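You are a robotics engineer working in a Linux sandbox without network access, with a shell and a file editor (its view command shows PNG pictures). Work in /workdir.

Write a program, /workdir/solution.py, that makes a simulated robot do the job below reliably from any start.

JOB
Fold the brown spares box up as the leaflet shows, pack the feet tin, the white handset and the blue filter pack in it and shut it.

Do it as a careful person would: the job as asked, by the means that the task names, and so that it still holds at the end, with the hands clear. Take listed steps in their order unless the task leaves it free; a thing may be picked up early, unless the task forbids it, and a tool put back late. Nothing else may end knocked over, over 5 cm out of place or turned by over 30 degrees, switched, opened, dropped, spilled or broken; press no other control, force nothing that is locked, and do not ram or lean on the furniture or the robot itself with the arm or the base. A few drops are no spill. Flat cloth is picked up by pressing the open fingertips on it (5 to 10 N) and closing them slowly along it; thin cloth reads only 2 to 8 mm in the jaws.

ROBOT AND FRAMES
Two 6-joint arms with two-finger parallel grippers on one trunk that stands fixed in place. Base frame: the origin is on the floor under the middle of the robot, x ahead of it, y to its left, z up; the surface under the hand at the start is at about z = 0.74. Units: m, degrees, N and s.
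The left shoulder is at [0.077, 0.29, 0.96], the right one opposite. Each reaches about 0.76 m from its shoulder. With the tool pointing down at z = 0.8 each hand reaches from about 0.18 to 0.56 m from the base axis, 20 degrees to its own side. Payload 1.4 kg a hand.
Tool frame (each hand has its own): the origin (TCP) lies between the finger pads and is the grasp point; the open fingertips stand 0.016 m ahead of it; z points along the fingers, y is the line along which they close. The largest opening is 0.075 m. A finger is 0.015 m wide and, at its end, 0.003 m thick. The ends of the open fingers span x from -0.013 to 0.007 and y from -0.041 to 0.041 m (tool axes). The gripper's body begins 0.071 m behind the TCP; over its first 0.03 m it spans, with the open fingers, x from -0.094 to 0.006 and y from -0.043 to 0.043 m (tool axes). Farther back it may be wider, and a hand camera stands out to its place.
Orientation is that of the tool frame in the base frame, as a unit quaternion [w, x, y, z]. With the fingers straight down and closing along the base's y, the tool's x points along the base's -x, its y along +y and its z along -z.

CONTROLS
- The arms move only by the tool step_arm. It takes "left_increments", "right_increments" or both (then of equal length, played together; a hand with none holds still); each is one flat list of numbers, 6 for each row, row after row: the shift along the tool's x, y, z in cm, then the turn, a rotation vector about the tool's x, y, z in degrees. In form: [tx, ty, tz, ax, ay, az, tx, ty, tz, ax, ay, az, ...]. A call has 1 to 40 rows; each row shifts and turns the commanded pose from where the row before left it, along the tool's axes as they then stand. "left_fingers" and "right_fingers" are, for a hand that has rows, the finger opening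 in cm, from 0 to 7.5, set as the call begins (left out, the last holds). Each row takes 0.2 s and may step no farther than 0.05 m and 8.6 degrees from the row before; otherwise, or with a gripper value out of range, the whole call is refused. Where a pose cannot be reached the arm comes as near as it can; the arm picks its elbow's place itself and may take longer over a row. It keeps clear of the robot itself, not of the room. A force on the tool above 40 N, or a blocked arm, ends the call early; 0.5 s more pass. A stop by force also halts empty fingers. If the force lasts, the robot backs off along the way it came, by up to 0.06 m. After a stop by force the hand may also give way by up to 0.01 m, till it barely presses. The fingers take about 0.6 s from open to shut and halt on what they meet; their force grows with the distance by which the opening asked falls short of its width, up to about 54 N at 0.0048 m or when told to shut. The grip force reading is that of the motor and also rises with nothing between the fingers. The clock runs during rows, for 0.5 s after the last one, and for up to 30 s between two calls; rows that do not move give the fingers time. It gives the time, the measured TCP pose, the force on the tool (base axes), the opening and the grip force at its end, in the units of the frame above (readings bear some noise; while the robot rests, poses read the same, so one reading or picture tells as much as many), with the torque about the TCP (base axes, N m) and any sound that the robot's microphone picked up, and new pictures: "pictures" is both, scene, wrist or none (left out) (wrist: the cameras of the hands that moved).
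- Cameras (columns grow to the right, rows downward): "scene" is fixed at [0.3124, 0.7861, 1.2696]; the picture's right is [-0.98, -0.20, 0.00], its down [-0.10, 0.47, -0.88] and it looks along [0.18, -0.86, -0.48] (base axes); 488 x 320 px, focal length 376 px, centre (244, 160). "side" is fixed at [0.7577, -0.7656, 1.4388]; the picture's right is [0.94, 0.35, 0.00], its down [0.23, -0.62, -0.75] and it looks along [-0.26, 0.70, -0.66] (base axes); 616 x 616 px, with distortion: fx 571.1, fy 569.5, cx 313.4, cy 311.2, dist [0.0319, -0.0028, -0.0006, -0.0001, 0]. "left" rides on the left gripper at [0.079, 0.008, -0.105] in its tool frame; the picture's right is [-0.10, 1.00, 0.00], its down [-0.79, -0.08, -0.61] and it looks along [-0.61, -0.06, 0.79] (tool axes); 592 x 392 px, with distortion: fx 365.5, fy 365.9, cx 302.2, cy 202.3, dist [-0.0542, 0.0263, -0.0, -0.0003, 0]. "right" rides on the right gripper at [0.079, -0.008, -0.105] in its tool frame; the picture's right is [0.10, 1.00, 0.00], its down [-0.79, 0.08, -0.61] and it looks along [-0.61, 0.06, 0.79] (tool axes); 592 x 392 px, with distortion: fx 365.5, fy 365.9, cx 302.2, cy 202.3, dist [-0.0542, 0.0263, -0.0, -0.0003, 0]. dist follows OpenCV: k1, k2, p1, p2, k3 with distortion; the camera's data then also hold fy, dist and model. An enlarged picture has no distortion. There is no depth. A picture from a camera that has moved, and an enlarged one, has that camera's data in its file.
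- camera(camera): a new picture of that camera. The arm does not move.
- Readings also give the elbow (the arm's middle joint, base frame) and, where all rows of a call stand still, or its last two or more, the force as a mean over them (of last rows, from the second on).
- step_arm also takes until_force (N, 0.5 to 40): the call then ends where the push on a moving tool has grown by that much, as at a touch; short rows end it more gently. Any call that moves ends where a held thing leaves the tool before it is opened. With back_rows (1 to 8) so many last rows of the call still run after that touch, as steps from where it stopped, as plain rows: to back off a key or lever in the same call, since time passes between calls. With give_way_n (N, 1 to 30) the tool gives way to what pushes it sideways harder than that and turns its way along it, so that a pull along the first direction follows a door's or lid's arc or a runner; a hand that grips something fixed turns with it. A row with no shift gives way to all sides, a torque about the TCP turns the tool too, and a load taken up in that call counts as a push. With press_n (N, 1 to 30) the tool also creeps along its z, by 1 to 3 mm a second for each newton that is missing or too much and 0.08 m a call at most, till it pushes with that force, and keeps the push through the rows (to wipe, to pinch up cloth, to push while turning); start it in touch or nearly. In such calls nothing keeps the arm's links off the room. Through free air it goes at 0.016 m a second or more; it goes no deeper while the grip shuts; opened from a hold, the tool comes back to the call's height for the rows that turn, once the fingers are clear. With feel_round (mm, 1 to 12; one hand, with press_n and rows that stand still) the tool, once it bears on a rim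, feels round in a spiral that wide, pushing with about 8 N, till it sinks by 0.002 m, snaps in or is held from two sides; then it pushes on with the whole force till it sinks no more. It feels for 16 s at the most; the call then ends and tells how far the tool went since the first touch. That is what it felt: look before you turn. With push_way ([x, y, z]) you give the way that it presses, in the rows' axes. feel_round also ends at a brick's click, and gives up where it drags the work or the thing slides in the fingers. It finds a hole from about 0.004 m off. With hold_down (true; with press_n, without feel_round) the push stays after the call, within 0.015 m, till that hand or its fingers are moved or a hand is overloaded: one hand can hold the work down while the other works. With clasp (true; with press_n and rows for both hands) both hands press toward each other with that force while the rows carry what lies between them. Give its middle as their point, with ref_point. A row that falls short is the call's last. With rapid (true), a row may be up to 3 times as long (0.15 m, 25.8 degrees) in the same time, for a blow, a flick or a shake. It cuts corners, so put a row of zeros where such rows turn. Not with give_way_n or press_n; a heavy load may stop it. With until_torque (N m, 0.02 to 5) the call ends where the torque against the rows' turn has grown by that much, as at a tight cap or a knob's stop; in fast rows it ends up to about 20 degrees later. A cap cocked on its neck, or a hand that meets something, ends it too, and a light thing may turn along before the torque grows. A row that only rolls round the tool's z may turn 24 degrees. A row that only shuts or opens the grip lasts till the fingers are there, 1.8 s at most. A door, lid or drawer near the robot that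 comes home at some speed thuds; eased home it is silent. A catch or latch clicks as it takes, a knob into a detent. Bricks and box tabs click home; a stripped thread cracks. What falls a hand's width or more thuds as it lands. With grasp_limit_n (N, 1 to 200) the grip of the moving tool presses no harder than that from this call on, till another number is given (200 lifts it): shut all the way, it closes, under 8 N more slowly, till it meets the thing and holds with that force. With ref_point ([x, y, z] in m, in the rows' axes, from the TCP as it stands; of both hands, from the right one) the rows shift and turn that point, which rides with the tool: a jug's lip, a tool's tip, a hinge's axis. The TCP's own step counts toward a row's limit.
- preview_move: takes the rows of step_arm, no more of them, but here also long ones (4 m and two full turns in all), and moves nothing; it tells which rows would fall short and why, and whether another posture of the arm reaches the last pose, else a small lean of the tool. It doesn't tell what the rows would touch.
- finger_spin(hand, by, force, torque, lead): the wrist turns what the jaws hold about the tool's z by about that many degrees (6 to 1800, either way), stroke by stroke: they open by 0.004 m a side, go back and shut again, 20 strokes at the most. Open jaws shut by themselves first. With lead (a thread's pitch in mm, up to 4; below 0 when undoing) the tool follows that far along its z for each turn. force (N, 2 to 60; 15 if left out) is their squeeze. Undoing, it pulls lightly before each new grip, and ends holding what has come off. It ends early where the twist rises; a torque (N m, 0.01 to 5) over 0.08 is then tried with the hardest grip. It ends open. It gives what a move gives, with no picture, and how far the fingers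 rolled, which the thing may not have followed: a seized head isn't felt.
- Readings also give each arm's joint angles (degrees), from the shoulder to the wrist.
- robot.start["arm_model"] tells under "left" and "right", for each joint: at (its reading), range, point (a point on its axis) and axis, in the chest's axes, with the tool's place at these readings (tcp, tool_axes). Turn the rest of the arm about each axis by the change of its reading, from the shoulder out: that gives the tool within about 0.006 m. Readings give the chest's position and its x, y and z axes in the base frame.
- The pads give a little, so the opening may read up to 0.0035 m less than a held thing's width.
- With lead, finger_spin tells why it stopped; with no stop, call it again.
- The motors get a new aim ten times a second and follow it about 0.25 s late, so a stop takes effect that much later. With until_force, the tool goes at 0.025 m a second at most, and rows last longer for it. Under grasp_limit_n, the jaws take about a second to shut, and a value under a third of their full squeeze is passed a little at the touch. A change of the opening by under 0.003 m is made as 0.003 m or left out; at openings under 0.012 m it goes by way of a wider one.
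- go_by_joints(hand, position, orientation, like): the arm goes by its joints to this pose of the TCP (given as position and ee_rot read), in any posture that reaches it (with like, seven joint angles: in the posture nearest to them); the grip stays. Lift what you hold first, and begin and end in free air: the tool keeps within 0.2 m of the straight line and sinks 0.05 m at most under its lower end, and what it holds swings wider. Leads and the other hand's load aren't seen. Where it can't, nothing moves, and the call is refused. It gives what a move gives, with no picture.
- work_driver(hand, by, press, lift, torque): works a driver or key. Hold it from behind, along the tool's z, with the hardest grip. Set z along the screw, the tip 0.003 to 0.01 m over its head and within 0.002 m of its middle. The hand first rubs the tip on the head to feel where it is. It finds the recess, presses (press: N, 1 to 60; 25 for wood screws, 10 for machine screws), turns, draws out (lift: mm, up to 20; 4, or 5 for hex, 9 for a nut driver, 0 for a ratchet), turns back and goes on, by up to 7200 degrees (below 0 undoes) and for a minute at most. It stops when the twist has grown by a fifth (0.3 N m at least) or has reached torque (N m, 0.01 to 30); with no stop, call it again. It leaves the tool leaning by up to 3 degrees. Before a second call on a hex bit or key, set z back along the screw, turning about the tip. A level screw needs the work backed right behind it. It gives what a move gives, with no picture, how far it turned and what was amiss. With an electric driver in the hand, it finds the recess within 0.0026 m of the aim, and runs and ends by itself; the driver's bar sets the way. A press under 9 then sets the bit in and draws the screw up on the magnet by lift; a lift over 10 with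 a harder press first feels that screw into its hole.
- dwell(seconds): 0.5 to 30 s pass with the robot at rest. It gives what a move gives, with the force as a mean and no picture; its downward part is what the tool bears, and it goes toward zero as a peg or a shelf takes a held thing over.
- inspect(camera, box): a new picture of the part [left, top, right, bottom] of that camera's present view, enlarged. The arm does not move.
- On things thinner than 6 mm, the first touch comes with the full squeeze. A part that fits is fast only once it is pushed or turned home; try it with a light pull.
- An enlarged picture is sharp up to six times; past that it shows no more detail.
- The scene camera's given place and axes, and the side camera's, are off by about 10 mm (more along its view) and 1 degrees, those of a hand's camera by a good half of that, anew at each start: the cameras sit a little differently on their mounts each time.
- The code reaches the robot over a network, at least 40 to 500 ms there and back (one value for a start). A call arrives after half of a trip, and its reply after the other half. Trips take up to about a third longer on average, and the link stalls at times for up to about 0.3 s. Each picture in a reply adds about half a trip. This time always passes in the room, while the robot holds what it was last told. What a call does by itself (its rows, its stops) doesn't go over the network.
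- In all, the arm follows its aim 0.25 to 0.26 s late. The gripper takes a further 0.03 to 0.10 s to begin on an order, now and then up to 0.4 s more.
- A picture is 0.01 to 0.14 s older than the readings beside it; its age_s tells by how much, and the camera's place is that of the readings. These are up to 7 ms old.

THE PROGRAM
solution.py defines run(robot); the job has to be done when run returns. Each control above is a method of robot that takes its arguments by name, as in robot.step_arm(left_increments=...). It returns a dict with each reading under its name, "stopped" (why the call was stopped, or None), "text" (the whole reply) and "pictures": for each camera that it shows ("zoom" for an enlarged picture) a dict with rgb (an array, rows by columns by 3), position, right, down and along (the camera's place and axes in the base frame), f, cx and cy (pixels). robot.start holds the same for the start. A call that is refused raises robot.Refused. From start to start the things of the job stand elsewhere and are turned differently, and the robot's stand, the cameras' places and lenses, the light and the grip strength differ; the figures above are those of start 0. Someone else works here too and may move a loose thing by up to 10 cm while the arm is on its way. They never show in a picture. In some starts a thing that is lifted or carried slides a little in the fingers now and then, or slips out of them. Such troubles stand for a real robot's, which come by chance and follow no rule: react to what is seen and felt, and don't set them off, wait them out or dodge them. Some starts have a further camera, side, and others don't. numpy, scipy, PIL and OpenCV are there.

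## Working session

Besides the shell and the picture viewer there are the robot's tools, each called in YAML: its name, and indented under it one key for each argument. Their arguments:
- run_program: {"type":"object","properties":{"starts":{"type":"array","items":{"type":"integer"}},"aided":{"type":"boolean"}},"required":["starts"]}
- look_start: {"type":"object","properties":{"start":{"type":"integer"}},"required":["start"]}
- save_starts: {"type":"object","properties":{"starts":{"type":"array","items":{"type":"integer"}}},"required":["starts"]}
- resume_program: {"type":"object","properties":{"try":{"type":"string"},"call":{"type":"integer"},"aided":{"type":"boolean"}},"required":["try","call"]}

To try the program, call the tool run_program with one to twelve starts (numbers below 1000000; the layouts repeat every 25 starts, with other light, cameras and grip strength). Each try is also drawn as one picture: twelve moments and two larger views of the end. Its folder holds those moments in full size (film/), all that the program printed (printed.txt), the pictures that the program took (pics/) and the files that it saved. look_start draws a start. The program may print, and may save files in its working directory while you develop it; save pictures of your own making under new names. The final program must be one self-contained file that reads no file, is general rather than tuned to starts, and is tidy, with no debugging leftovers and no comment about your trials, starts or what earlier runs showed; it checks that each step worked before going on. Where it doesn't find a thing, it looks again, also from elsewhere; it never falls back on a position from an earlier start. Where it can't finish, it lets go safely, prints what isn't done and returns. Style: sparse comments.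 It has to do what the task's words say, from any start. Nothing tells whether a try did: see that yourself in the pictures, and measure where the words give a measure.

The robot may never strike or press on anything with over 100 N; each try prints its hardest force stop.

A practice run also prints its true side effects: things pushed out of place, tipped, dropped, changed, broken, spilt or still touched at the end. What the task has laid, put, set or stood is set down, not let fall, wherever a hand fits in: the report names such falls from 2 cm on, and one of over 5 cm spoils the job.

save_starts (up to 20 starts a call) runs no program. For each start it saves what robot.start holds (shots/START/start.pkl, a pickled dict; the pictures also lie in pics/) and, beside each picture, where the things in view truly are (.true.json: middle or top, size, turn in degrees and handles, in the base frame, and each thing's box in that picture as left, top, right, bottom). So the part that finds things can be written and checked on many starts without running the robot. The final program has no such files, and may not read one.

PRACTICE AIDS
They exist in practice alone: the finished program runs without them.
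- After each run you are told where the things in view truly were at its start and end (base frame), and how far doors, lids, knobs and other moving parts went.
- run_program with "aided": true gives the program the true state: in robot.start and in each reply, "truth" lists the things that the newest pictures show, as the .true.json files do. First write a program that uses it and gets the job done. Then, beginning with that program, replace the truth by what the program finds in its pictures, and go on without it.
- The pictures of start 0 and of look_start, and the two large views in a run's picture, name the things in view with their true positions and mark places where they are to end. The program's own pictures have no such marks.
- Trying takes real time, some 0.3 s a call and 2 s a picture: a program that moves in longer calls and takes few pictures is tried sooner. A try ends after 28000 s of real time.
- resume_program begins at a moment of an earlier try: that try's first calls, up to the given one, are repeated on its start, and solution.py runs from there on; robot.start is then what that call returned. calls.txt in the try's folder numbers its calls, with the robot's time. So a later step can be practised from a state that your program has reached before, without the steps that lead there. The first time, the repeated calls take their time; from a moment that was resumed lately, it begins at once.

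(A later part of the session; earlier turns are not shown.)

```bash
cd /workdir; cat src/80_job.py; cat src/75_order.py
```

```text
# ---------------------------------------------------------------- the job

class Job(Arranger):
    def fold_sides(self):
        angles = self.box.angles
        for k in (FAR, NEAR):
            side = "side", k
            self.repeat("raising a side", lambda: self.pinch(side, WALL, (-40, 0, 40, 3), 135),
                        lambda: angles[side] > 50, [side], 8)
        for k in (FAR, NEAR):
            side, depths = ("side", k), iter((20, 17, 15))
            self.repeat("setting a side upright", lambda: self.push_side(k, next(depths)),
                        lambda: angles[side] > 82, carried_by([side]), 3, lambda: angles[side] > 72)

    def fold_ear(self, k, end):
        angles, ear = self.box.angles, ("ear", k, end)
        least, tops = (87, iter(range(182, 210, 7))) if end == BACK else (82, iter(range(172, 200, 7)))
        self.repeat("turning an ear in", lambda: self.sweep_ear(k, end, next(tops)), lambda: angles[ear] > least,
                    [("side", k), ear], 4, lambda: angles[ear] > least - 8, (80, 90))

    def fold_ears(self):
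        for end in (BACK, FRONT):
            for k in (NEAR, FAR):
                self.fold_ear(k, end)

    def fold_front(self):
        angles, wall = self.box.angles, ["front", "ridge", "inner"]

        def turned():
            return sum(angles[name] for name in wall)

        self.repeat("lifting the inner wall's edge",
                    lambda: self.pinch("inner", INNER + RIDGE / 2, (-13, -12, -11, 3), 75, (14, 15, 16, 1), 20, [90]),
                    lambda: turned() > 21, ["inner"], 8, lambda: turned() > 14)
        for k in (NEAR, FAR):
            self.repeat("setting a side upright", lambda: self.push_side(k),
                        lambda: angles["side", k] > 84, [("side", k)], 1, lambda: True)
        self.repeat("creasing the front wall's top", self.crease_ridge, lambda: turned() > 70, wall[:2], hoped=(22, 46))
        self.repeat("locking the front wall", self.roll_front, lambda: angles["front"] > 78, wall, hoped=(90, 90, 90))
        angles.update(dict.fromkeys(wall + [(name, k, *end) for k in (NEAR, FAR) for name, *end in (["side"], ["ear", FRONT])], 89.5))

    def crease_lid(self):
        angles = self.box.angles
        for k in (FAR, NEAR):
            wing = "wing", k
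            self.repeat("folding a wing of the lid", lambda: self.pinch(wing, WING, (200, 226, 252, 3), 170),
                        lambda: angles[wing] > 84, [wing], 8, lambda: angles[wing] > 76)
        self.repeat("folding the lid's flap", lambda: self.pinch("flap", FLAP, (-20, 0, 20, 3), 95, inside=30),
                    lambda: angles["flap"] > 26, ["flap"], 7, lambda: angles["flap"] > 18)

    def pack(self, thing):
        for _ in range(9):
            self.locate(thing)
            frame = self.box.frame
            slot = np.r_[frame.at(*thing.slot[:2])[:2], bearing(frame.axes[:, 0]) + thing.slot[2]]
            if self.holds(thing) and np.hypot(*(thing.place - slot)[:2]) < 0.012:
                return
            self.attempt(f"packing the {thing.name}", self.fetch, thing, slot, True)
            self.look()
        if not self.holds(thing):
            raise Failed(f"packing the {thing.name}")

    def pack_all(self):
        for thing in self.things:
            self.settle()
            self.pack(thing)

    def close(self):
        angles, lid = self.box.angles, ["back", "lid", "flap"]
        self.repeat("raising the back wall", self.raise_lid, lambda: angles["back"] > 15, lid, hoped=(25, 0, 52))
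        self.repeat("shutting the lid", self.shut_lid, lambda: angles["back"] + angles["lid"] > 174, lid, hoped=(89, 91, 88))


# ---------------------------------------------------------------- keeping the work in order

class Arranger(Folder):
    """Keeps the box where both hands reach it, with nothing in their way, and repeats steps."""

    def attempt(self, what, step, *values):
        try:
            step(*values)
        except Hindered as why:
            print(f"{what}: {why}")
        self.clear()

    def loose_things(self):
        return [thing for thing in self.things if thing.place is not None and not self.holds(thing)]

    def holds(self, thing):
        return self.box.angles["front"] > 80 and np.abs(self.box.frame.local(thing.outline())[:, :2]).max() < HALF

    def needed(self, places, creases):
        """For each place of the box, the points that it and the fingers at these creases take up."""
        shape = Shape(self.box.angles)
        local = shape.rim()[0]
        if creases:
            points, outward, _ = shape.rim(carried_by(creases))
            local = np.r_[local, (points + 25 * outward)[points[:, 2] < 30]]
        x, y = local[::4, :2].T / 1000 * [[self.box.mirror], [1]]
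        cos, sin = np.cos(places[:, 2:]), np.sin(places[:, 2:])
        return places[:, None, :2] + np.stack([x * sin + y * cos, y * sin - x * cos], -1)

    def drawbacks(self, places, creases, spare=0.0):
        """How badly each place of the box suits the work at these creases; without any, the packing."""
        box, table = self.box, self.table
        x, y, askew = places[:, 0], box.mirror * places[:, 1], wrap(np.degrees(places[:, 2]) + 90 * box.mirror)
        points = self.needed(places, creases)
        cost = ((x - 0.4) / 0.025) ** 2 + ((y - (0.1 if creases else 0.07)) / 0.03) ** 2 + (askew / 3.5) ** 2
        shortfalls = [table.edge + 0.075 - x, 0.004 - table.at(table.off_cloth, points).min(1)]
        if creases and creases[0] in (("side", NEAR), ("wing", NEAR)) and box.angles[creases[0]] < 50:
            brink = self.crease_frame(creases[0]).at((WALL if "side" in creases[0] else WING) * cosd(box.angles[creases[0]]),
                                                     0 if "side" in creases[0] else 226)
            u, v, _ = box.frame.local(brink) / 1000
            inside = x + box.mirror * u * np.sin(places[:, 2]) + v * np.cos(places[:, 2]) - table.edge
            shortfalls += [0.38 - x, np.minimum(inside + 0.014, 0.026 - inside)]
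        cost += ((np.maximum(np.array(shortfalls) + spare, 0) / 0.003) ** 2).sum(0)
        for thing in self.loose_things():
            cost += 3 * (table.at(table.off(thing.outline()), points).min(1) < 0.008 + spare)
        return cost

    def hem(self):
        """Where to pin cloth that lies on the blank, or None."""
        table, shape = self.table, Shape(self.box.angles)
        off_blank = table.off(*[self.box.frame.world(shape.rim([name])[0]) for name in PANELS])
        lying_on = table.points[table.cloth & (off_blank < 0.004)]
        beside = table.points[(table.off_cloth < -0.007) & (off_blank > 0.014)]
        if len(lying_on) > 10 and len(beside):
            return beside[np.argmin((cdist(beside, lying_on) ** 2).mean(1))] + 0.004 * UP

    def settle(self, creases=()):
        """Slides the box to a better place if need be, and takes the things out of its way."""
        box, table = self.box, self.table
        for _ in range(10):
            pin = self.hem()
            if pin is None:
                places = np.mgrid[0.33:0.47:0.004, 0.02:0.22:0.008, -96:-83:2].reshape(3, -1).T
                places *= (1, box.mirror, np.radians(box.mirror))
            else:
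                places = box.place + np.mgrid[-0.05:0.051:0.01, -0.03:0.031:0.01, -0.15:0.16:0.05].reshape(3, -1).T
            best = places[np.argmin(self.drawbacks(places, creases, 0.003 if pin is None else 0.03))]
            way = np.array([(*box.place[:2], wrap(box.place[2], 2 * np.pi)), best])
            staying = pin is None and np.subtract(*self.drawbacks(way, creases)) < 4
            way = way[[0, 0]] if staying else way
            taken = [*self.needed(np.linspace(*way, 12), ()), self.needed(way, creases)[1]]
            off_way = table.off(*taken)
            in_way = [thing for thing in self.loose_things() if table.at(off_way, thing.outline()).min() < 0.005]
            if in_way:
                self.locate(in_way[0])
                self.attempt("making room", self.park, in_way[0], taken + [self.needed(way, ["front", "back"])[1]])
                self.look()
            elif staying:
                return
            else:
                self.attempt("sliding the box", self.slide, best, pin)
                table.update(self.look(), off_way < 0.02)

    def room_round(self, thing, places, taken):
        """How far a thing would lie from everything else at each of these places."""
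        table = self.table
        others = [t.outline() for t in self.things if t is not thing and t.place is not None]
        room = np.minimum.reduce([table.inland, table.off_cloth, table.off(*taken, *others)])
        return np.array([table.at(room, thing.outline(place)).min() for place in places])

    def places_near(self, thing, turns):
        """Places round a thing, those first that are near it and within easy reach."""
        moves = np.mgrid[-0.3:0.2:0.012, -0.24:0.25:0.012].reshape(2, -1).T
        reach = np.linalg.norm(thing.place[:2] + moves - arm_base(nearer_hand(thing.place))[:2], axis=1)
        order = np.argsort(np.linalg.norm(moves, axis=1) + 4 * np.maximum(np.abs(reach - 0.36) - 0.11, 0))
        return np.array([(*(thing.place[:2] + move), turn) for move in moves[order] for turn in turns])

    def fetch(self, thing, place, into_box=False):
        """Carries a thing to a place; if it lies too far off to be picked up, draws it nearer."""
        try:
            self.carry(thing, place, into_box)
        except Cramped:
            places, rim = self.places_near(thing, thing.place[2:]), [self.box.rim()]
            now = self.room_round(thing, [thing.place], rim)[0]
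            for t in (1.0, 0.8, 0.6, 0.4, 0.2):
                room = self.room_round(thing, thing.place + t * (places - thing.place), rim)
                places = places[room > min(now - 0.004 + 0.03 * t, 0.02 * t)]
            if not len(places) or self.holds(thing):
                raise
            self.draw_in(thing, places[0])

    def park(self, thing, taken):
        places = self.places_near(thing, (thing.place[2], 0))
        places = places[self.room_round(thing, places, taken) > 0.02]
        if not len(places):
            raise Hindered(f"there is no free place for the {thing.name}")
        self.fetch(thing, places[0])

    def repeat(self, what, step, done, creases, tries=4, will_do=None, hoped=None):
        """Does a step and looks, until it is done."""
        for _ in range(tries):
            if done():
                return
            self.settle(creases)
            self.attempt(what, step)
            self.look(creases, hoped)
        if not (will_do or done)():
            raise Failed(what)
```

```bash
cd /workdir; cat src/60_work.py src/65_move.py
```

```text
# ---------------------------------------------------------------- working at the table

# Places of the left hand (x, y, z, heading, lean, toward) that show the table and the arm's errors.
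SURVEY = ((0.30, 0.20, 0.95, 70, 0, 0), (0.34, 0.18, 0.85, 40, 30, 90), (0.33, 0.35, 0.87, 30, 35, -100),
          (0.27, 0.15, 0.85, 25, 30, -85), (0.36, 0.21, 0.85, 5, 30, 70), (0.38, 0.28, 0.95, 0, 10, 0),
          (0.30, 0.25, 0.95, -50, 0, 0), (0.27, 0.16, 0.85, -60, 35, -125), (0.31, 0.31, 0.86, -80, 30, -55),
          (0.29, 0.20, 0.92, -100, 30, 5), (0.42, 0.23, 0.87, -125, 35, 15), (0.36, 0.13, 0.85, -125, 30, -70),
          (0.30, 0.30, 0.95, -100, 0, 0))
# Spots that the left camera searches for a thing; those of the right one lie opposite.
SEARCH = ((0.66, 0.22), (0.66, 0.42), (0.38, 0.42), (0.42, 0.1))
EYE, SIGHT = vec(0.078, 0, -0.121), unit((-0.45, 0, 0.9))
HARD = 200


def other(hand):
    return "left" if hand == "right" else "right"


def nearer_hand(point):
    return "left" if point[1] > 0 else "right"


class Worker:
    """Looks, plans and moves."""

    def __init__(self, robot):
        self.arms, self.box, self.table = Arms(robot), Box(), None
        self.things = self.tin, _, _ = Tin(), Handset(), Pack()
        self.rng = np.random.default_rng(0)
        self.balances = {}

    @property
    def front_hand(self):
        return "left" if self.box.mirror > 0 else "right"

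    @property
    def back_hand(self):
        return other(self.front_hand)

    def views_from(self, poses):
        try:
            self.arms.travel(poses, fingers=75, rest=2, pictures="wrist")
        except Hindered as why:
            print(f"looking: {why}")
            self.clear()
            return []
        views = [View(self.arms, hand, self.arms.reading["pictures"][hand]) for hand in poses]
        for view in views:
            if self.table:
                view.balance(*self.balances[view.hand])
                view.mind_floor(self.table.edge)
        return views

    def survey(self):
        """Finds the blank and calibrates both arms on its outline."""
        views = []
        for x, y, z, heading, lean, toward in SURVEY:
            views += self.views_from({hand: (vec(x, k * y, z), tool_axes(k * heading, lean, k * toward))
                                      for hand, k in HANDS.items()})
        for hand in HANDS:
            self.balances[hand] = camera_balance([view for view in views if view.hand == hand])
        for view in views:
            view.balance(*self.balances[view.hand])
        self.box.discover(views, self.arms)
        self.table = Table(views)
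        for thing in self.things:
            thing.find(views)
        return views

    def aim(self, hand, focus, heading, distance):
        """A pose that shows the focus in the upper part of the hand's picture, clear of the fingers."""
        def pose(c):
            R = tool_axes(c.heading, c.lean, bearing(focus - arm_base(hand)))
            return focus - R @ (c.distance * SIGHT + EYE), R

        return pose(choose(self.arms, self.table.heaps,
                           lambda c: [{hand: ([pose(c)], 75)}, 1000 * (pose(c)[0][2] - TABLE) - 85],
                           dict(heading=(heading - 60, heading, heading + 60, 20), lean=(0, 0, 45, 10),
                                distance=(distance - 0.05, distance, distance + 0.15, 10)), self.rng))

    def look(self, creases=(), hoped=None):
        """Finds the box again from both sides, measures these creases and notes what lies about."""
        box, before = self.box, (self.box.place, dict(self.box.angles))
        lid_up = "back" in creases or box.angles["back"] > 10
        behind = 255 if lid_up else 200 if set(creases) & set(carried_by(["lid"])) else 120
        frame = box_frame(*np.clip(box.place[:2], (0.36, -0.2), (0.48, 0.2)), -box.mirror * np.pi / 2, box.mirror)
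        views = []
        for turn, shift in ((0, 0.024), (20, 0.16)):
            for pair in (((-55, -95), (behind, 80 if lid_up else 50)), ((-150, -60), (265, 65))):
                views += self.views_from({hand: self.aim(hand, frame.at(0, y), box.mirror * (heading + turn), 0.35)
                                          for hand, (y, heading) in zip((self.front_hand, self.back_hand), pair)})
            box.place = before[0]
            box.angles.update(before[1])
            box.follow(views, creases, hoped, shift)
            if box.agreement(views) > 0.75:
                break
        for thing in self.things:
            if thing.place is not None:
                thing.find(views, 0.16)
        return views

    def rest(self, hand):
        """Takes a hand out of the other's way."""
        if self.arms.pose(hand)[0][1] * HANDS[hand] < 0.3:
            self.arms.travel({hand: (vec(0.33, 0.35 * HANDS[hand], 0.93), tool_axes(-40 * HANDS[hand]))}, rest=0)

    def locate(self, thing):
        """Looks for a thing where it last lay, then all over the table."""
        def views_of(hand, x, y, turn, distance):
            focus = vec(x, y, TABLE)
            return self.views_from({hand: self.aim(hand, focus, bearing(focus - arm_base(hand)) + turn, distance)})

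        for turn in (0, -40, 40):
            if thing.place is not None:
                hand = nearer_hand(thing.place)
                self.rest(other(hand))
                if thing.find(views_of(hand, *thing.place[:2], turn, 0.29), 0.16):
                    return
            views = []
            for hand, k in HANDS.items():
                self.rest(other(hand))
                for x, y in SEARCH:
                    views += views_of(hand, x, k * y, k * turn, 0.35)
            if thing.find(views):
                return
        raise Failed(f"finding the {thing.name}")

    def plan(self, stages, least=-10, **ranges):
        choice = choose(self.arms, self.table.heaps, stages, ranges, self.rng)
        if choice.room < least:
            raise Cramped("the hands have no room there")
        return choice

    def plan_held(self, work, avoid=None, press=18, height=CARD, **ranges):
        """Plans the (poses, opening) of one hand while the other presses on the card."""
        frame = self.box.frame

        def stages(c):
            c.hold = frame.pose(c.hold_x, c.hold_y, height - 1, c.hold_heading, c.hold_lean_x, c.hold_lean_y,
                                push=(0, 0, -press))
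            yield {c.hand: work(c), other(c.hand): ([c.hold], 0)}
            if abs(c.hold_y) < HALF:
                yield room_in_box(frame, c.hold, 0) + 20
            if avoid is not None:
                yield room_from(avoid, c.hold)

        holds = dict(hold_x=(-25, 0, 45, 2), hold_heading=(60, 180, 300, 1), hold_lean_x=(-30, 0, 10, 3),
                     hold_lean_y=(-35, 0, 35, 3))
        return self.plan(stages, **{**holds, **ranges})

    def go(self, hand, *poses, **options):
        self.arms.move({hand: list(poses)}, **options)

    def squeeze(self, hand, opening, force=HARD):
        self.go(hand, self.arms.goal[hand], fingers=opening, grasp_limit_n=force, rest=2)

    def hold_down(self, c):
        holder = other(c.hand)
        self.arms.travel({holder: raised(c.hold, 0.1)}, fingers=0, grasp_limit_n=HARD, rest=0)
        self.go(holder, raised(c.hold, 0.012), step=0.02, rest=0)
        self.go(holder, c.hold[:2], step=0.005)
        self.arms.bear(holder, c.hold[2])

    def begin_held(self, c, start, opening):
        """Presses the card down with one hand and brings the other to its start."""
        self.hold_down(c)
        self.arms.travel({c.hand: start}, fingers=opening, grasp_limit_n=HARD, rest=0)

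    def withdraw(self, hand):
        """Lets go and lifts the hand clear of the work."""
        arms = self.arms
        for _ in range(3):
            p, R = arms.pose(hand)
            height = max(TABLE + 0.1 - p[2], 0.0)
            if height < 0.01 and arms.goal[hand]:
                return
            try:
                holding = arms.opening(hand) > 1.5 and arms.reading[hand + "_finger_force"] > 2
                arms.bear(hand, NO_PUSH, insist=True, fingers=arms.opening(hand) + 25 if holding else None)
                back = p - 0.3 * height * R[:, 2]
                self.go(hand, (back, R), (vec(*back[:2], p[2] + height), R), insist=True, rest=0)
                return
            except Hindered:
                continue

    def clear(self):
        """Frees both hands, the one that holds the work down last."""
        arms = self.arms
        for hand in sorted(HANDS, key=lambda h: -arms.goal[h][2][2] if arms.goal[h] else 0):
            self.withdraw(hand)
            p, R = arms.pose(hand)
            if np.linalg.norm(p - arms.pose(other(hand))[0]) < 0.25:
                try:
                    self.go(hand, (p + (0, 0.07 * HANDS[hand], 0.01), R), insist=True, rest=0)
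                except Hindered:
                    continue


# ---------------------------------------------------------------- moving things about

class Mover(Worker):
    """Slides the box and fetches, carries and sets down the things."""

    def stroke(self, tracks, press, opening=0):
        """Presses fingertips on something and draws it along; a track gives the poses from 0 to 1."""
        def pose(track, t, height, force=0.0, pull=0.0):
            push = force * (pull * unit(track(t + 0.1)[0] - track(t)[0]) - UP)
            return *raised(track(t), height), np.r_[push, 0, 0, 0]

        def go(*points, **options):
            self.arms.move({h: [pose(track, *p) for p in points] for h, track in tracks.items()}, **options)

        self.arms.travel({h: pose(track, 0, 0.09) for h, track in tracks.items()}, fingers=opening, grasp_limit_n=HARD)
        go((0, 0.01), rest=0)
        go((0, 0), (0, 0, press), step=0.004)
        go(*[(t, 0, press, 0.6) for t in (0.1, 0.4, 0.7, 1.0)], step=0.008)
        go((1, 0), (1, 0.012), (1, 0.1))

    def slide(self, place, pin=None):
        """Slides the box with both hands, or with one while the other pins cloth that lies on it."""
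        box, change = self.box, place - self.box.place
        change[2] = wrap(change[2], 2 * np.pi)

        def track(c):
            def pose(t):
                heading = c.heading + t * np.degrees(change[2])
                return (box_frame(*(start + change * t), box.mirror).at(c.x, c.y, CARD),
                        tool_axes(heading, c.lean, heading))
            return pose

        def stages(c):
            stage = {c.hand: ([raised(track(c)(0), 0.08), raised(track(c)(1), 0.08), track(c)(1)], opening)}
            if pin is not None:
                c.hold = pin, tool_axes(c.pin_heading, c.pin_lean, c.pin_heading), vec(0, 0, -4, 0, 0, 0)
                stage[other(c.hand)] = [c.hold, raised(c.hold, 0.1)], 0
            yield stage
            if c.y < HALF and max(box.angles["side", k] for k in (NEAR, FAR)) > 30:
                yield room_in_box(box.frame, track(c)(0), opening) + 15

        start, opening = box.place, 0 if pin is None else 60
        posture = dict(x=(-20, 25, 50, 2), heading=(-80, 0, 80, 4), lean=(0, 0, 45, 15))
        if pin is None:
            plans = [self.plan(stages, hand={self.front_hand: 0}, y=(-50, -30, 10, 2), **posture),
                     self.plan(stages, hand={self.back_hand: 0}, y=(180, 230, 265, 2), **posture)]
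        else:
            plans = [self.plan(stages, hand=dict.fromkeys(HANDS, 0), y=(-35, 60, 250, 4), **posture,
                               pin_heading=(-70, 0, 70, 1), pin_lean=(0, 0, 60, 10))]
            self.rest(plans[0].hand)
            self.hold_down(plans[0])
        box.place = start + 0.85 * change
        self.stroke({c.hand: track(c) for c in plans}, 8, opening)

    def draw_in(self, thing, spot):
        """Draws a thing toward a spot under a fingertip."""
        hand, start = nearer_hand(thing.place), thing.frame().at(thing.touch, 0, thing.size[2])
        shift, outward = np.r_[spot[:2] - thing.place[:2], 0], bearing(start - arm_base(hand))

        def track(c):
            return lambda t: (start + t * shift, tool_axes(c.heading, c.lean * (1 - t * c.rise), c.heading))

        c = self.plan(lambda c: [{hand: ([raised(track(c)(t), z) for t in (0, 0.5, 1) for z in (0, 0.09)], 0)}],
                      heading=(outward - 30, outward, outward + 30, 4), lean=(0, 0, 68, 20), rise=(0, 0, 0.6, 4))
        self.rest(other(hand))
        self.stroke({hand: track(c)}, 4.5)
        thing.place[:2] = spot[:2]

    def carry(self, thing, place, into_box=False):
        """Picks a thing up and sets it down at a place."""
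        arms, width = self.arms, thing.size[1]
        around = np.concatenate([self.box.rim(), self.table.heaps]
                                + [t.outline() for t in self.things if t is not thing and t.place is not None])

        def grasp(c, at, floor=0.0):
            return thing.frame(at).pose(c.along, 0, 4 + floor + 0.5 * abs(c.tilt), c.heading, c.lean, c.tilt)

        def ends(c):
            here = thing.place * (1, 1, not thing.round) + (0, 0, c.spin)
            return grasp(c, here), grasp(c, place + (0, 0, c.turn), CARD * into_box)

        def hover(pose):
            return pose[0] + 0.02 * UP - 0.08 * pose[1][:, 2], pose[1]

        def stages(c):
            pick, put = ends(c)
            yield {c.hand: ([hover(pick), raised(pick, 0.08), pick, raised(put, 0.07), put], 75)}
            yield 1000 * cdist(finger_points(pick, 75), around).min() + 5
            yield 15 + 3 * (40 - abs(c.lean)) if c.lean * cosd(c.heading) < 0 else 50
            if into_box:
                yield 2 * room_in_box(self.box.frame, put, width + 8) + 20

        turns = (dict(spin=(-180, 0, 180, 0), turn=(-180, 0, 180, 0), along=(0, 0, 0, 0), heading={0: 0}) if thing.round
                 else dict(spin={0: 0}, turn={0: 0, 180: 0}, along=(-5, 0, 5, 3), heading={0: 0, 180: 0}))
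        c = self.plan(stages, 5, hand={nearer_hand(thing.place): 0}, lean=(-40, 0, 40, 8), tilt=(-6, 0, 6, 5), **turns)
        hand = c.hand
        self.rest(other(hand))
        planned = thing.place.copy()
        if not thing.find(self.views_from({hand: hover(ends(c)[0])}), 0.1):
            raise Hindered(f"the {thing.name} is not under the hand")
        if np.hypot(*(thing.place - planned)[:2]) > 0.015:
            raise Hindered(f"the {thing.name} has been moved")
        thing.place[2] = planned[2] + wrap(thing.place[2] - planned[2], 180)
        pick, put = ends(c)

        def check_grip():
            if abs(arms.opening(hand) - width + 1.5) > 5:
                raise Hindered(f"the {thing.name} is not in the jaws")

        self.go(hand, raised(pick, 0.035), step=0.02, rest=0)
        self.go(hand, pick, step=0.008)
        self.go(hand, pick, fingers=0, grasp_limit_n=thing.grip, rest=5)
        check_grip()
        try:
            self.go(hand, raised(pick, 0.01), raised(pick, 0.075), step=0.015)
            arms.travel({hand: raised(put, 0.065)})
        except Hindered:
            put, place = pick, thing.place
            self.go(hand, raised(put, 0.065), insist=True)
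        check_grip()
        thing.place = place.copy()
        self.go(hand, raised(put, 0.01), step=0.012, rest=0, insist=True)
        self.go(hand, put, (*put[:2], vec(0, 0, -2, 0, 0, 0)), step=0.004, insist=True)
        arms.bear(hand, NO_PUSH, fingers=width + 10, rest=3, insist=True)
        self.go(hand, raised(put, 0.03), raised(put, 0.1), step=0.012, rest=0)
```

```bash
cd /workdir; cat src/50_sight.py src/55_table.py
```

```text
# ---------------------------------------------------------------- seeing

def band(value, low, high, soft):
    """1 between low and high, fading to 0 over soft."""
    return np.clip(np.minimum(value - low, high - value) / soft + 1, 0, 1)


class View:
    """A picture from a hand's camera, with its colours taken relative to the table's."""

    def __init__(self, arms, hand, picture):
        self.arms, self.hand, self.q, self.way = arms, hand, arms.joints(hand), arms.way[hand].copy()
        self.cal = self.pose = None
        p, R = arms.read_pose(hand)
        axes = np.column_stack([picture[key] for key in ("right", "down", "along")])
        self.mount = R.T @ (picture["position"] - p), R.T @ axes
        self.focal = vec(picture["f"], picture.get("fy", picture["f"]))
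        self.centre = vec(picture["cx"], picture["cy"]) - 0.5
        self.lens = picture.get("dist", np.zeros(5))
        red, green, blue = np.log(cv2.GaussianBlur(np.float32(picture["rgb"]), (0, 0), 0.8) + 6).T
        self.colours = np.stack([(red + green + blue) / 3, red - blue, 2 * green - red - blue]).T.copy()

    def table_colour(self):
        x, y = np.mgrid[0.3:0.65:0.005, -0.4:0.5:0.005]
        colours = self.sample(self.colours, self.pixels(np.stack([x, y, 0 * x + TABLE], -1)))
        colours = colours[colours[..., 0] > 0]
        return np.median(colours[colours[:, 0] >= np.percentile(colours[:, 0], 80)], axis=0)

    def balance(self, table_colour, fingers):
        self.colours -= np.float32(table_colour)
        light, warm, green = self.colours.transpose(2, 0, 1)
        self.card = band(warm, 0.3, 0.75, 0.12) * band(green, -0.04, 0.2, 0.08) * band(light, -1.3, 1, 0.3)
        self.table = band(warm, -0.15, 0.14, 0.12) * band(light, -0.9, 1, 0.4)
        self.cloth = band(warm, 0.5, 9, 0.15) * band(green, -9, -0.25, 0.15)
        self.clear = cv2.fillPoly(np.ones_like(self.card), fingers, 0)
        self.card *= self.clear
        self.table *= self.clear

    def mind_floor(self, edge):
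        """Beyond the table's edge, what is brown but dark is floor rather than card."""
        eye, axes = self.place()
        a, b, c = cross(vec(0, 1, 0), vec(edge, 0, TABLE) - eye) @ axes
        v, u = np.indices(self.card.shape)
        beyond = a * (u - self.centre[0]) / self.focal[0] + b * (v - self.centre[1]) / self.focal[1] + c > 0
        self.card[beyond] *= band(self.colours[beyond, 0], -0.8, 1, 0.2)

    def place(self, cal=None):
        cal = self.arms.cal[self.hand] if cal is None else cal
        if cal is not self.cal:
            p, R = true_pose(self.hand, self.q, cal, self.way)
            self.cal = cal
            self.pose = p + R @ (self.mount[0] + cal[11:14]), R @ exp_rot(cal[14:17]) @ self.mount[1]
        return self.pose

    def project(self, seen):
        """Pixels of points given in the camera's axes."""
        k1, k2, p1, p2, k3 = self.lens
        x, y = np.moveaxis(seen[..., :2] / np.maximum(seen[..., 2:], 1e-3), -1, 0)
        r2 = np.minimum(x * x + y * y, 2)
        gain = 1 + r2 * (k1 + r2 * (k2 + r2 * k3)) + np.clip(2 * p1 * y + 2 * p2 * x, -0.1, 0.1)
        return np.stack([x * gain + p2 * r2, y * gain + p1 * r2], -1) * self.focal + self.centre

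    def pixels(self, points):
        eye, axes = self.place()
        return self.project((points - eye) @ axes)

    @staticmethod
    def sample(image, pixels):
        grid = np.float32(np.clip(pixels, -9, 9999)).reshape(-1, pixels.shape[-2], 2)
        if grid.size == 0:
            return np.zeros(pixels.shape[:-1] + image.shape[2:])
        values = cv2.remap(image, grid, None, cv2.INTER_LINEAR)
        return values.reshape(pixels.shape[:-1] + image.shape[2:])

    def outline(self, frame, shape, names=PANELS):
        """Points of the box's outline against the table, and the way out from each."""
        points, aside, outer, _ = shape.outline(frame.local(self.place()[0]), names)
        return frame.world(points[outer]), aside[outer] @ frame.axes.T

    def across(self, points, aside, offsets):
        """The pixels on lines across an edge, and the lines' directions."""
        pixels = self.pixels(points)
        normals = self.pixels(points + 0.001 * aside) - pixels
        normals /= np.linalg.norm(normals, axis=1, keepdims=True) + 1e-9
        return pixels[:, None] + offsets[:, None] * normals[:, None], normals

    def pull(self, frame, shape, names, reach):
        """Normal equations for the small motion that lays the outline on the edges seen near it."""
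        points, aside = self.outline(frame, shape, names)
        offsets = np.arange(-reach - 3.0, reach + 3.1, 0.5)
        lines, normals = self.across(points, aside, offsets)
        warm = self.sample(self.colours, lines)[..., 1]
        drop = (warm[:, 4:-8] - warm[:, 8:-4]) * (self.sample(self.card, lines)[:, :-12] > 0.3)
        drop *= self.sample(self.table, lines)[:, 12:] > 0.3
        best = np.argmax(drop * (1 - 0.2 * (offsets[6:-6] / reach) ** 2), axis=1)
        rows = np.nonzero((drop.max(1) > 0.12) & (best > 0) & (best < drop.shape[1] - 1))[0]
        a, b, c = (warm[rows, best[rows] + i + 4] - warm[rows, best[rows] + i + 8] for i in (-1, 0, 1))
        miss = offsets[best[rows] + 6] + np.clip(0.25 * (c - a) / np.maximum(2 * b - a - c, 1e-3), -0.5, 0.5)
        eye, axes = self.place()
        seen = (points[rows] - eye) @ axes
        slope = np.stack([((self.project(seen + step) - self.project(seen)) * normals[rows]).sum(1)
                          for step in 1e-4 * np.eye(3)], 1) / 1e-4
        J = np.c_[slope, np.cross(seen, slope)]
        weight = 0.3 / ((0.25 * reach) ** 2 + miss ** 2)
        return J.T @ (J * weight[:, None]), J.T @ (weight * miss)

    def support(self, frame, shape, names):
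        """How well the picture bears out the edges of these panels."""
        points, aside, outer, inner = shape.outline(frame.local(self.place()[0]), names)
        lines, _ = self.across(frame.world(points), aside @ frame.axes.T, vec(-8, -4, -1.5, 1.5, 4, 8))
        card, clear = self.sample(self.card, lines), self.sample(self.clear, lines)
        inside, outside = card[:, 2::-1], card[:, 3:]
        against_table = (1.8 * inside * (1 - outside) - 1 + 0.5 * inside * outside) * clear[:, 2::-1] * clear[:, 3:]
        light = self.sample(self.colours, lines)[..., 0]
        step = np.abs(light[:, 3] - light[:, 2]) - 0.5 * np.abs(light[:, 4] - light[:, 3])
        against_card = (np.clip(step / 0.15, 0, 1) - 0.35 - (1 - card[:, 1:4].max(1))) * clear[:, 1] * clear[:, 4]
        return against_table[outer].mean(1).sum() + against_card[inner].sum()


def camera_balance(views):
    """The table's colour in a camera, and the outlines of the fingers, which are dark in every view."""
    colour = np.median([view.table_colour() for view in views], axis=0)
    dark = np.percentile([view.colours[..., 0] for view in views], 85, axis=0) < colour[0] - 0.8
    fingers = cv2.dilate(cv2.erode(np.uint8(dark), np.ones((3, 3))), np.ones((11, 11)))
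    return colour, list(cv2.findContours(fingers, cv2.RETR_EXTERNAL, cv2.CHAIN_APPROX_TC89_L1)[0])


VIEW_NOISE = np.diag([0.0003 ** 2] * 3 + [0.001 ** 2] * 3)


class Box:
    """Where the box is believed to lie and how far each crease is folded."""

    def __init__(self):
        self.place, self.mirror = vec(0.42, 0.0, 0.0), 1
        self.angles = dict.fromkeys(PANELS, 0.0)

    @property
    def frame(self):
        return box_frame(*self.place, self.mirror)

    def rim(self, place=None):
        frame = self.frame if place is None else box_frame(*place, self.mirror)
        return frame.world(Shape(self.angles).rim()[0][::3])

    def search(self, views, shift, turn, names=PANELS):
        """Tries places up to shift (m) and turn (degrees) away, coarsely first."""
        shape = Shape(self.angles)
        outlines = [view.outline(self.frame, shape, names) for view in views]

        def scores(moves, margin, stride):
            turns = Rotation.from_rotvec(moves[:, 2:] * UP).as_matrix().transpose(0, 2, 1)
            total = 0.0
            for view, (points, aside) in zip(views, outlines):
                for sign, image in ((-1, view.card - view.table), (1, view.table - view.card)):
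                    probes = (points + sign * margin * aside - self.frame.origin)[::stride] @ turns
                    probes += (self.frame.origin + moves * (1, 1, 0))[:, None]
                    total = total + view.sample(image, view.pixels(probes)).sum(1)
            return total

        def grid(step, shifts, turns):
            cells = np.mgrid[-shifts:shifts + 1, -shifts:shifts + 1, -turns:turns + 1]
            return cells.reshape(3, -1).T * (step, step, step / 0.2)

        step = max(shift / 10, 0.008)
        moves = grid(step, round(shift / step), round(np.radians(turn) * 0.2 / step))
        while True:
            stride = 6 if len(moves) > 2000 else 2
            found = np.concatenate([scores(moves[i:i + 5000], 0.8 * step + 0.002, stride)
                                    for i in range(0, len(moves), 5000)])
            moves, step = moves[np.argsort(-found)[:30]], step / 2
            if step < 0.0012:
                break
            moves = np.unique((moves[:, None] + grid(step, 1, 1)).reshape(-1, 3).round(6), axis=0)
        self.place = self.place + moves[0]

    def refine(self, views, reaches, names=PANELS, arms=None):
        """Lays the outline on the edges; given the arms, it also corrects their calibration."""
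        shape, count = Shape(self.angles), len(ARM_SIGMA) if arms else 0
        slots = {hand: 3 + i * count + np.arange(count) for i, hand in enumerate(HANDS)}
        scale = np.r_[0.05, 0.05, 0.2, ARM_SIGMA[:count]]

        def relative(view, change):
            frame = box_frame(*(self.place + change[:3]), self.mirror)
            eye, axes = view.place(arms.cal[view.hand] + change[3:] if arms else None)
            return axes.T @ (frame.origin - eye), axes.T @ frame.axes

        for reach in reaches:
            H, g = np.eye(3 + 2 * count), np.zeros(3 + 2 * count)
            if arms:
                g[3:] = np.concatenate([-arms.cal[hand] / ARM_SIGMA for hand in HANDS])
            for view in views:
                p0, R0 = relative(view, 0 * scale)
                J = np.zeros((6, len(g)))
                for slot, change in zip(np.r_[0:3, slots[view.hand]], 1e-3 * np.diag(scale)):
                    p, R = relative(view, change)
                    turn = R @ np.linalg.inv(R0)
                    J[:, slot] = 1e3 * np.r_[p - turn @ p0, turn[2, 1], turn[0, 2], turn[1, 0]]
                weight, pull = view.pull(self.frame, shape, names, reach)
                trust = J.T @ np.linalg.inv(np.eye(6) + weight @ VIEW_NOISE)
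                H, g = H + trust @ weight @ J, g + trust @ pull
            change = np.linalg.solve(H, g)
            self.place = self.place + change[:3] * scale[:3]
            for hand in HANDS if arms else ():
                arms.cal[hand] = arms.cal[hand] + change[slots[hand]] * ARM_SIGMA

    def discover(self, views, arms):
        """Finds the flat blank anywhere on the table and calibrates the arms on it."""
        self.search(views[12:20], 0.28, 180)
        self.mirror = 1 if np.sin(self.place[2]) < 0 else -1
        self.refine(views, (40, 40, 30, 30, 20, 12, 6, 3, 2, 2), arms=arms)

    def measure(self, views, creases, guesses):
        """Turns one crease after the other, from each guess, to the angles that the pictures bear out."""
        frame = self.frame
        names = set(carried_by(creases) + [PANELS[name].parent for name in creases])

        def support(angles):
            shape = Shape(angles)
            return sum(view.support(frame, shape, names) for view in views)

        def turned(angles, name, by, carry):
            changed = {**angles, name: angles[name] + by}
            for child in creases:
                if PANELS[child].parent == name and not carry:
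                    changed[child] -= by * (PANELS[child].axis @ PANELS[name].axis)
            return changed

        def improved(angles, changes):
            for name in creases:
                scale = 0.5 if name in ("back", "lid") else 1.0
                tried = [turned(angles, name, by * scale, carry) for by in changes
                         for carry in {True, name not in ("front", "ridge", "back", "lid")}]
                angles = max([angles] + [a for a in tried if all(foldable(n, a[n]) for n in creases)], key=support)
            return angles

        best = max((improved(improved({**self.angles, **guess}, range(-20, 21, 4)), range(-124, 125, 4))
                    for guess in guesses), key=support)
        for changes in (range(-12, 13, 2), range(-4, 5), range(-2, 3)):
            best = improved(best, changes)
        self.angles.update(best)

    def follow(self, views, creases=(), hoped=None, shift=0.024):
        """Finds the box where it has moved to, and how far these creases stand now."""
        steady = [name for name in PANELS if name not in carried_by(creases)]
        self.search(views, shift, 300 * shift, steady)
        self.refine(views, (4, 2), steady)
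        if creases:
            self.measure(views, creases, [{}, dict(zip(creases, hoped))] if hoped else [{}])
            self.refine(views, (2,))

    def agreement(self, views):
        """The share of the outline in sight that has card inside it and table outside."""
        shape, right, wrong = Shape(self.angles), 0.0, 0.0
        for view in views:
            lines, _ = view.across(*view.outline(self.frame, shape), vec(-3, 3))
            card, table = view.sample(view.card, lines), view.sample(view.table, lines)
            right += card[:, 0] @ table[:, 1]
            wrong += np.maximum(table[:, 0], card[:, 1]).sum()
        return right / (right + wrong + 10)


# ---------------------------------------------------------------- the table and the loose things

def level_grid(low, high, step, z):
    x, y = np.mgrid[low[0]:high[0]:step, low[1]:high[1]:step]
    return np.stack([x, y, np.full_like(x, z)], -1)


def mosaic(views, points, seen_in):
    """The mean of what the views show at the points, by how sharply each sees them, and that weight."""
    total, weights = 0.0, 1e-6
    for view in views:
        eye = view.place()[0]
        clear = np.float32(view.sample(view.clear, view.pixels(points)) > 0.99)
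        weight = clear * (0.3 * (eye[2] - TABLE) / ((points - eye) ** 2).sum(-1)) ** 2
        total, weights = total + weight * seen_in(view, points, clear), weights + weight
    return np.float32(total / weights), weights


def signed_distance(mask):
    outside, inside = (cv2.distanceTransform(np.uint8(m), cv2.DIST_L2, 5) for m in (~mask, mask))
    return np.minimum(outside, 999) - inside


class Table:
    """A map of the table's top and of the cloth that lies about on it."""

    LOW, HIGH, CELL = vec(0.1, -0.65), vec(0.85, 0.6), 0.003

    def __init__(self, views):
        self.points = level_grid(self.LOW, self.HIGH, self.CELL, TABLE)
        light, _ = mosaic(views, self.points, lambda v, p, _: v.sample(v.colours, v.pixels(p))[..., 0])
        x, y = self.points[:, 0, 0], self.points[0, :, 1]
        profile = np.median(light[x < 0.45][:, np.abs(y) < 0.25], axis=1)
        self.edge = x[1 + np.argmax(profile[2:] - profile[:-2])]
        top, _ = mosaic(views, self.points, lambda v, p, _: v.sample(v.table + v.card + v.cloth, v.pixels(p)))
        top = cv2.morphologyEx(np.uint8(top > 0.6), cv2.MORPH_CLOSE, np.ones((25, 25))) > 0
        self.inland = self.CELL * signed_distance(~top | (x < self.edge)[:, None])
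        self.cloth = np.zeros(top.shape, bool)
        self.update(views, True)

    def update(self, views, stirred):
        """Maps the cloth anew; it can have spread only to where it was stirred."""
        cloth, weight = mosaic(views, self.points, lambda v, p, _: v.sample(v.cloth, v.pixels(p + 0.007 * UP)))
        cloth = np.uint8(np.where(weight > 0.1, (cloth > 0.75) & (self.cloth | stirred), self.cloth))
        outlines = cv2.findContours(cv2.morphologyEx(cloth, cv2.MORPH_OPEN, np.ones((3, 3))),
                                    cv2.RETR_EXTERNAL, cv2.CHAIN_APPROX_SIMPLE)[0]
        self.cloth = cv2.drawContours(0 * cloth, [o for o in outlines if cv2.contourArea(o) > 40], -1, 1, -1) > 0
        self.off_cloth = self.CELL * signed_distance(self.cloth)
        tops = (self.points + np.clip(0.015 - self.off_cloth, 0, 0.06)[..., None] * UP)[::5, ::5]
        self.heaps = tops[self.off_cloth[::5, ::5] < -0.008]

    def off(self, *groups):
        """A map of the distance from the convex hulls of groups of points."""
        covered = np.zeros(self.cloth.shape, np.uint8)
        for points in groups:
            cells = np.int32(((points[:, 1::-1] - self.LOW[::-1]) / self.CELL).round())
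            cv2.fillConvexPoly(covered, cv2.convexHull(cells), 1)
        return self.CELL * signed_distance(covered > 0)

    def at(self, field, points):
        cells = np.clip(((points[..., :2] - self.LOW) / self.CELL).round(), 0, np.subtract(field.shape, 1))
        return field[tuple(np.moveaxis(cells.astype(int), -1, 0))]


class Thing:
    """Something to be packed. Its axes are u along it and v across, in mm; slot is its place in the box."""

    symmetry, round, grip, touch = 180, False, 20, 0.0

    def __init__(self):
        self.place = None

    def pattern(self, u, v):
        """The look of the top, and where that counts."""
        raise NotImplementedError

    def shade(self, light, warm):
        return light

    def seen_in(self, view, points, clear):
        """The local contrast at the height of the top, and where the colour could be this thing's."""
        light, warm, _ = view.sample(view.colours, view.pixels(points + UP * self.size[2] / 1000)).transpose(2, 0, 1)
        shade, spread = self.shade(light, warm), 0.03 / (points[1, 0, 0] - points[0, 0, 0])
        mean = cv2.GaussianBlur(shade * clear, (0, 0), spread) / (cv2.GaussianBlur(clear, (0, 0), spread) + 1e-4)
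        return np.stack([shade - mean, band(warm, -0.3, 0.24, 0.1)])

    def match(self, views, low, high, step, turns):
        points = level_grid(low, high, step, TABLE)
        (image, likely), weight = mosaic(views, points, self.seen_in)
        likely *= np.minimum(weight / 0.03, 1)
        half = int(np.hypot(*self.size[:2]) / 2000 / step + 0.008 / step)
        x, y = 1000 * step * (np.mgrid[-3 * half - 1:3 * half + 2, -3 * half - 1:3 * half + 2] / 3)
        best = (0.0, None)
        for turn in turns:
            pattern, mask = (cv2.resize(np.float32(part), None, fx=1 / 3, fy=1 / 3, interpolation=cv2.INTER_AREA)
                             for part in self.pattern(x * cosd(turn) + y * sind(turn), y * cosd(turn) - x * sind(turn)))
            mask /= mask.sum()
            pattern -= (pattern * mask).sum()
            spread = cv2.filter2D(image ** 2, -1, mask) - cv2.filter2D(image, -1, mask) ** 2 + 0.06 ** 2
            score = cv2.filter2D(image, -1, pattern * mask) / np.sqrt(spread * (pattern ** 2 * mask).sum())
            score *= cv2.filter2D(likely, -1, mask)
            cell = np.unravel_index(np.argmax(score), score.shape)
            if score[cell] > best[0]:
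                best = score[cell], vec(*points[cell][:2], turn)
        return best

    def find(self, views, reach=None):
        """Looks for it on the whole table or round its last place, which is kept if it is not seen."""
        area = (self.place[:2] - reach, self.place[:2] + reach) if reach else (Table.LOW + (0.05, 0), Table.HIGH)
        self.score, place = self.match(views, *area, 0.0025, range(0, self.symmetry, 9))
        if self.score > 0.4:
            self.score, place = self.match(views, place[:2] - 0.08, place[:2] + 0.08, 0.001,
                                           place[2] + np.arange(-7.5, 8, 1.5))
        if self.score > 0.62:
            self.place = place
        return self.score > 0.62

    def frame(self, place=None):
        x, y, turn = self.place if place is None else place
        axes = rot(2, np.radians(turn))
        return Frame(vec(x, y, TABLE), axes[:, 0], axes[:, 1])

    def corners(self):
        return vec((1, 1, 2), (1, -1, 2), (-1, -1, 2), (-1, 1, 2)) / 2

    def outline(self, place=None):
        """Points round its top."""
        corners = self.frame(place).world(self.corners() * self.size)
        return np.concatenate(np.linspace(corners, np.roll(corners, 1, 0), 4, endpoint=False))


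class Tin(Thing):
    name, size, slot = "feet tin", vec(55, 55, 24), (-30, -25, 0)
    round = True

    def pattern(self, u, v):
        return (np.abs(u) < 20.5) & (np.abs(v) < 8.5), np.hypot(u, v) < 26

    def shade(self, light, warm):
        return 0.5 * light + 2 * warm

    def corners(self):
        return np.array([(*polar(0.5, angle), 1) for angle in range(0, 360, 30)])


class Handset(Thing):
    name, size, slot = "white handset", vec(115, 38, 17), (0, 43, 0)
    symmetry, touch = 360, 30.0

    def pattern(self, u, v):
        keys = np.min([np.hypot(u - at, np.abs(v) - 9) for at in (-43.5, -29.5, -15.5, 42.5)], axis=0)
        return (keys > 4.3) & (np.hypot(u - 10.5, v) > 11), (np.abs(u) < 53) & (np.abs(v) < 16)


class Pack(Thing):
    name, size, slot = "blue filter pack", vec(70, 45, 20), (41, -27, 90)
    grip = 9

    def pattern(self, u, v):
        beyond = np.maximum(np.abs(u) - 35, np.abs(v) - 22.5)
        return beyond < 0, beyond < 7

    def seen_in(self, view, points, clear):
        """What is blue both at the height of its top and of its foot is its plan."""
        letters = np.ones((2 * int(0.004 / (points[1, 0, 0] - points[0, 0, 0])) + 1,) * 2)
        blue = [cv2.morphologyEx(band(view.sample(view.colours, view.pixels(points + UP * z))[..., 1], -9, -0.6, 0.45),
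                                 cv2.MORPH_CLOSE, letters) for z in (0, self.size[2] / 1000)]
        return np.stack([np.minimum(*blue), np.ones_like(clear)])
```

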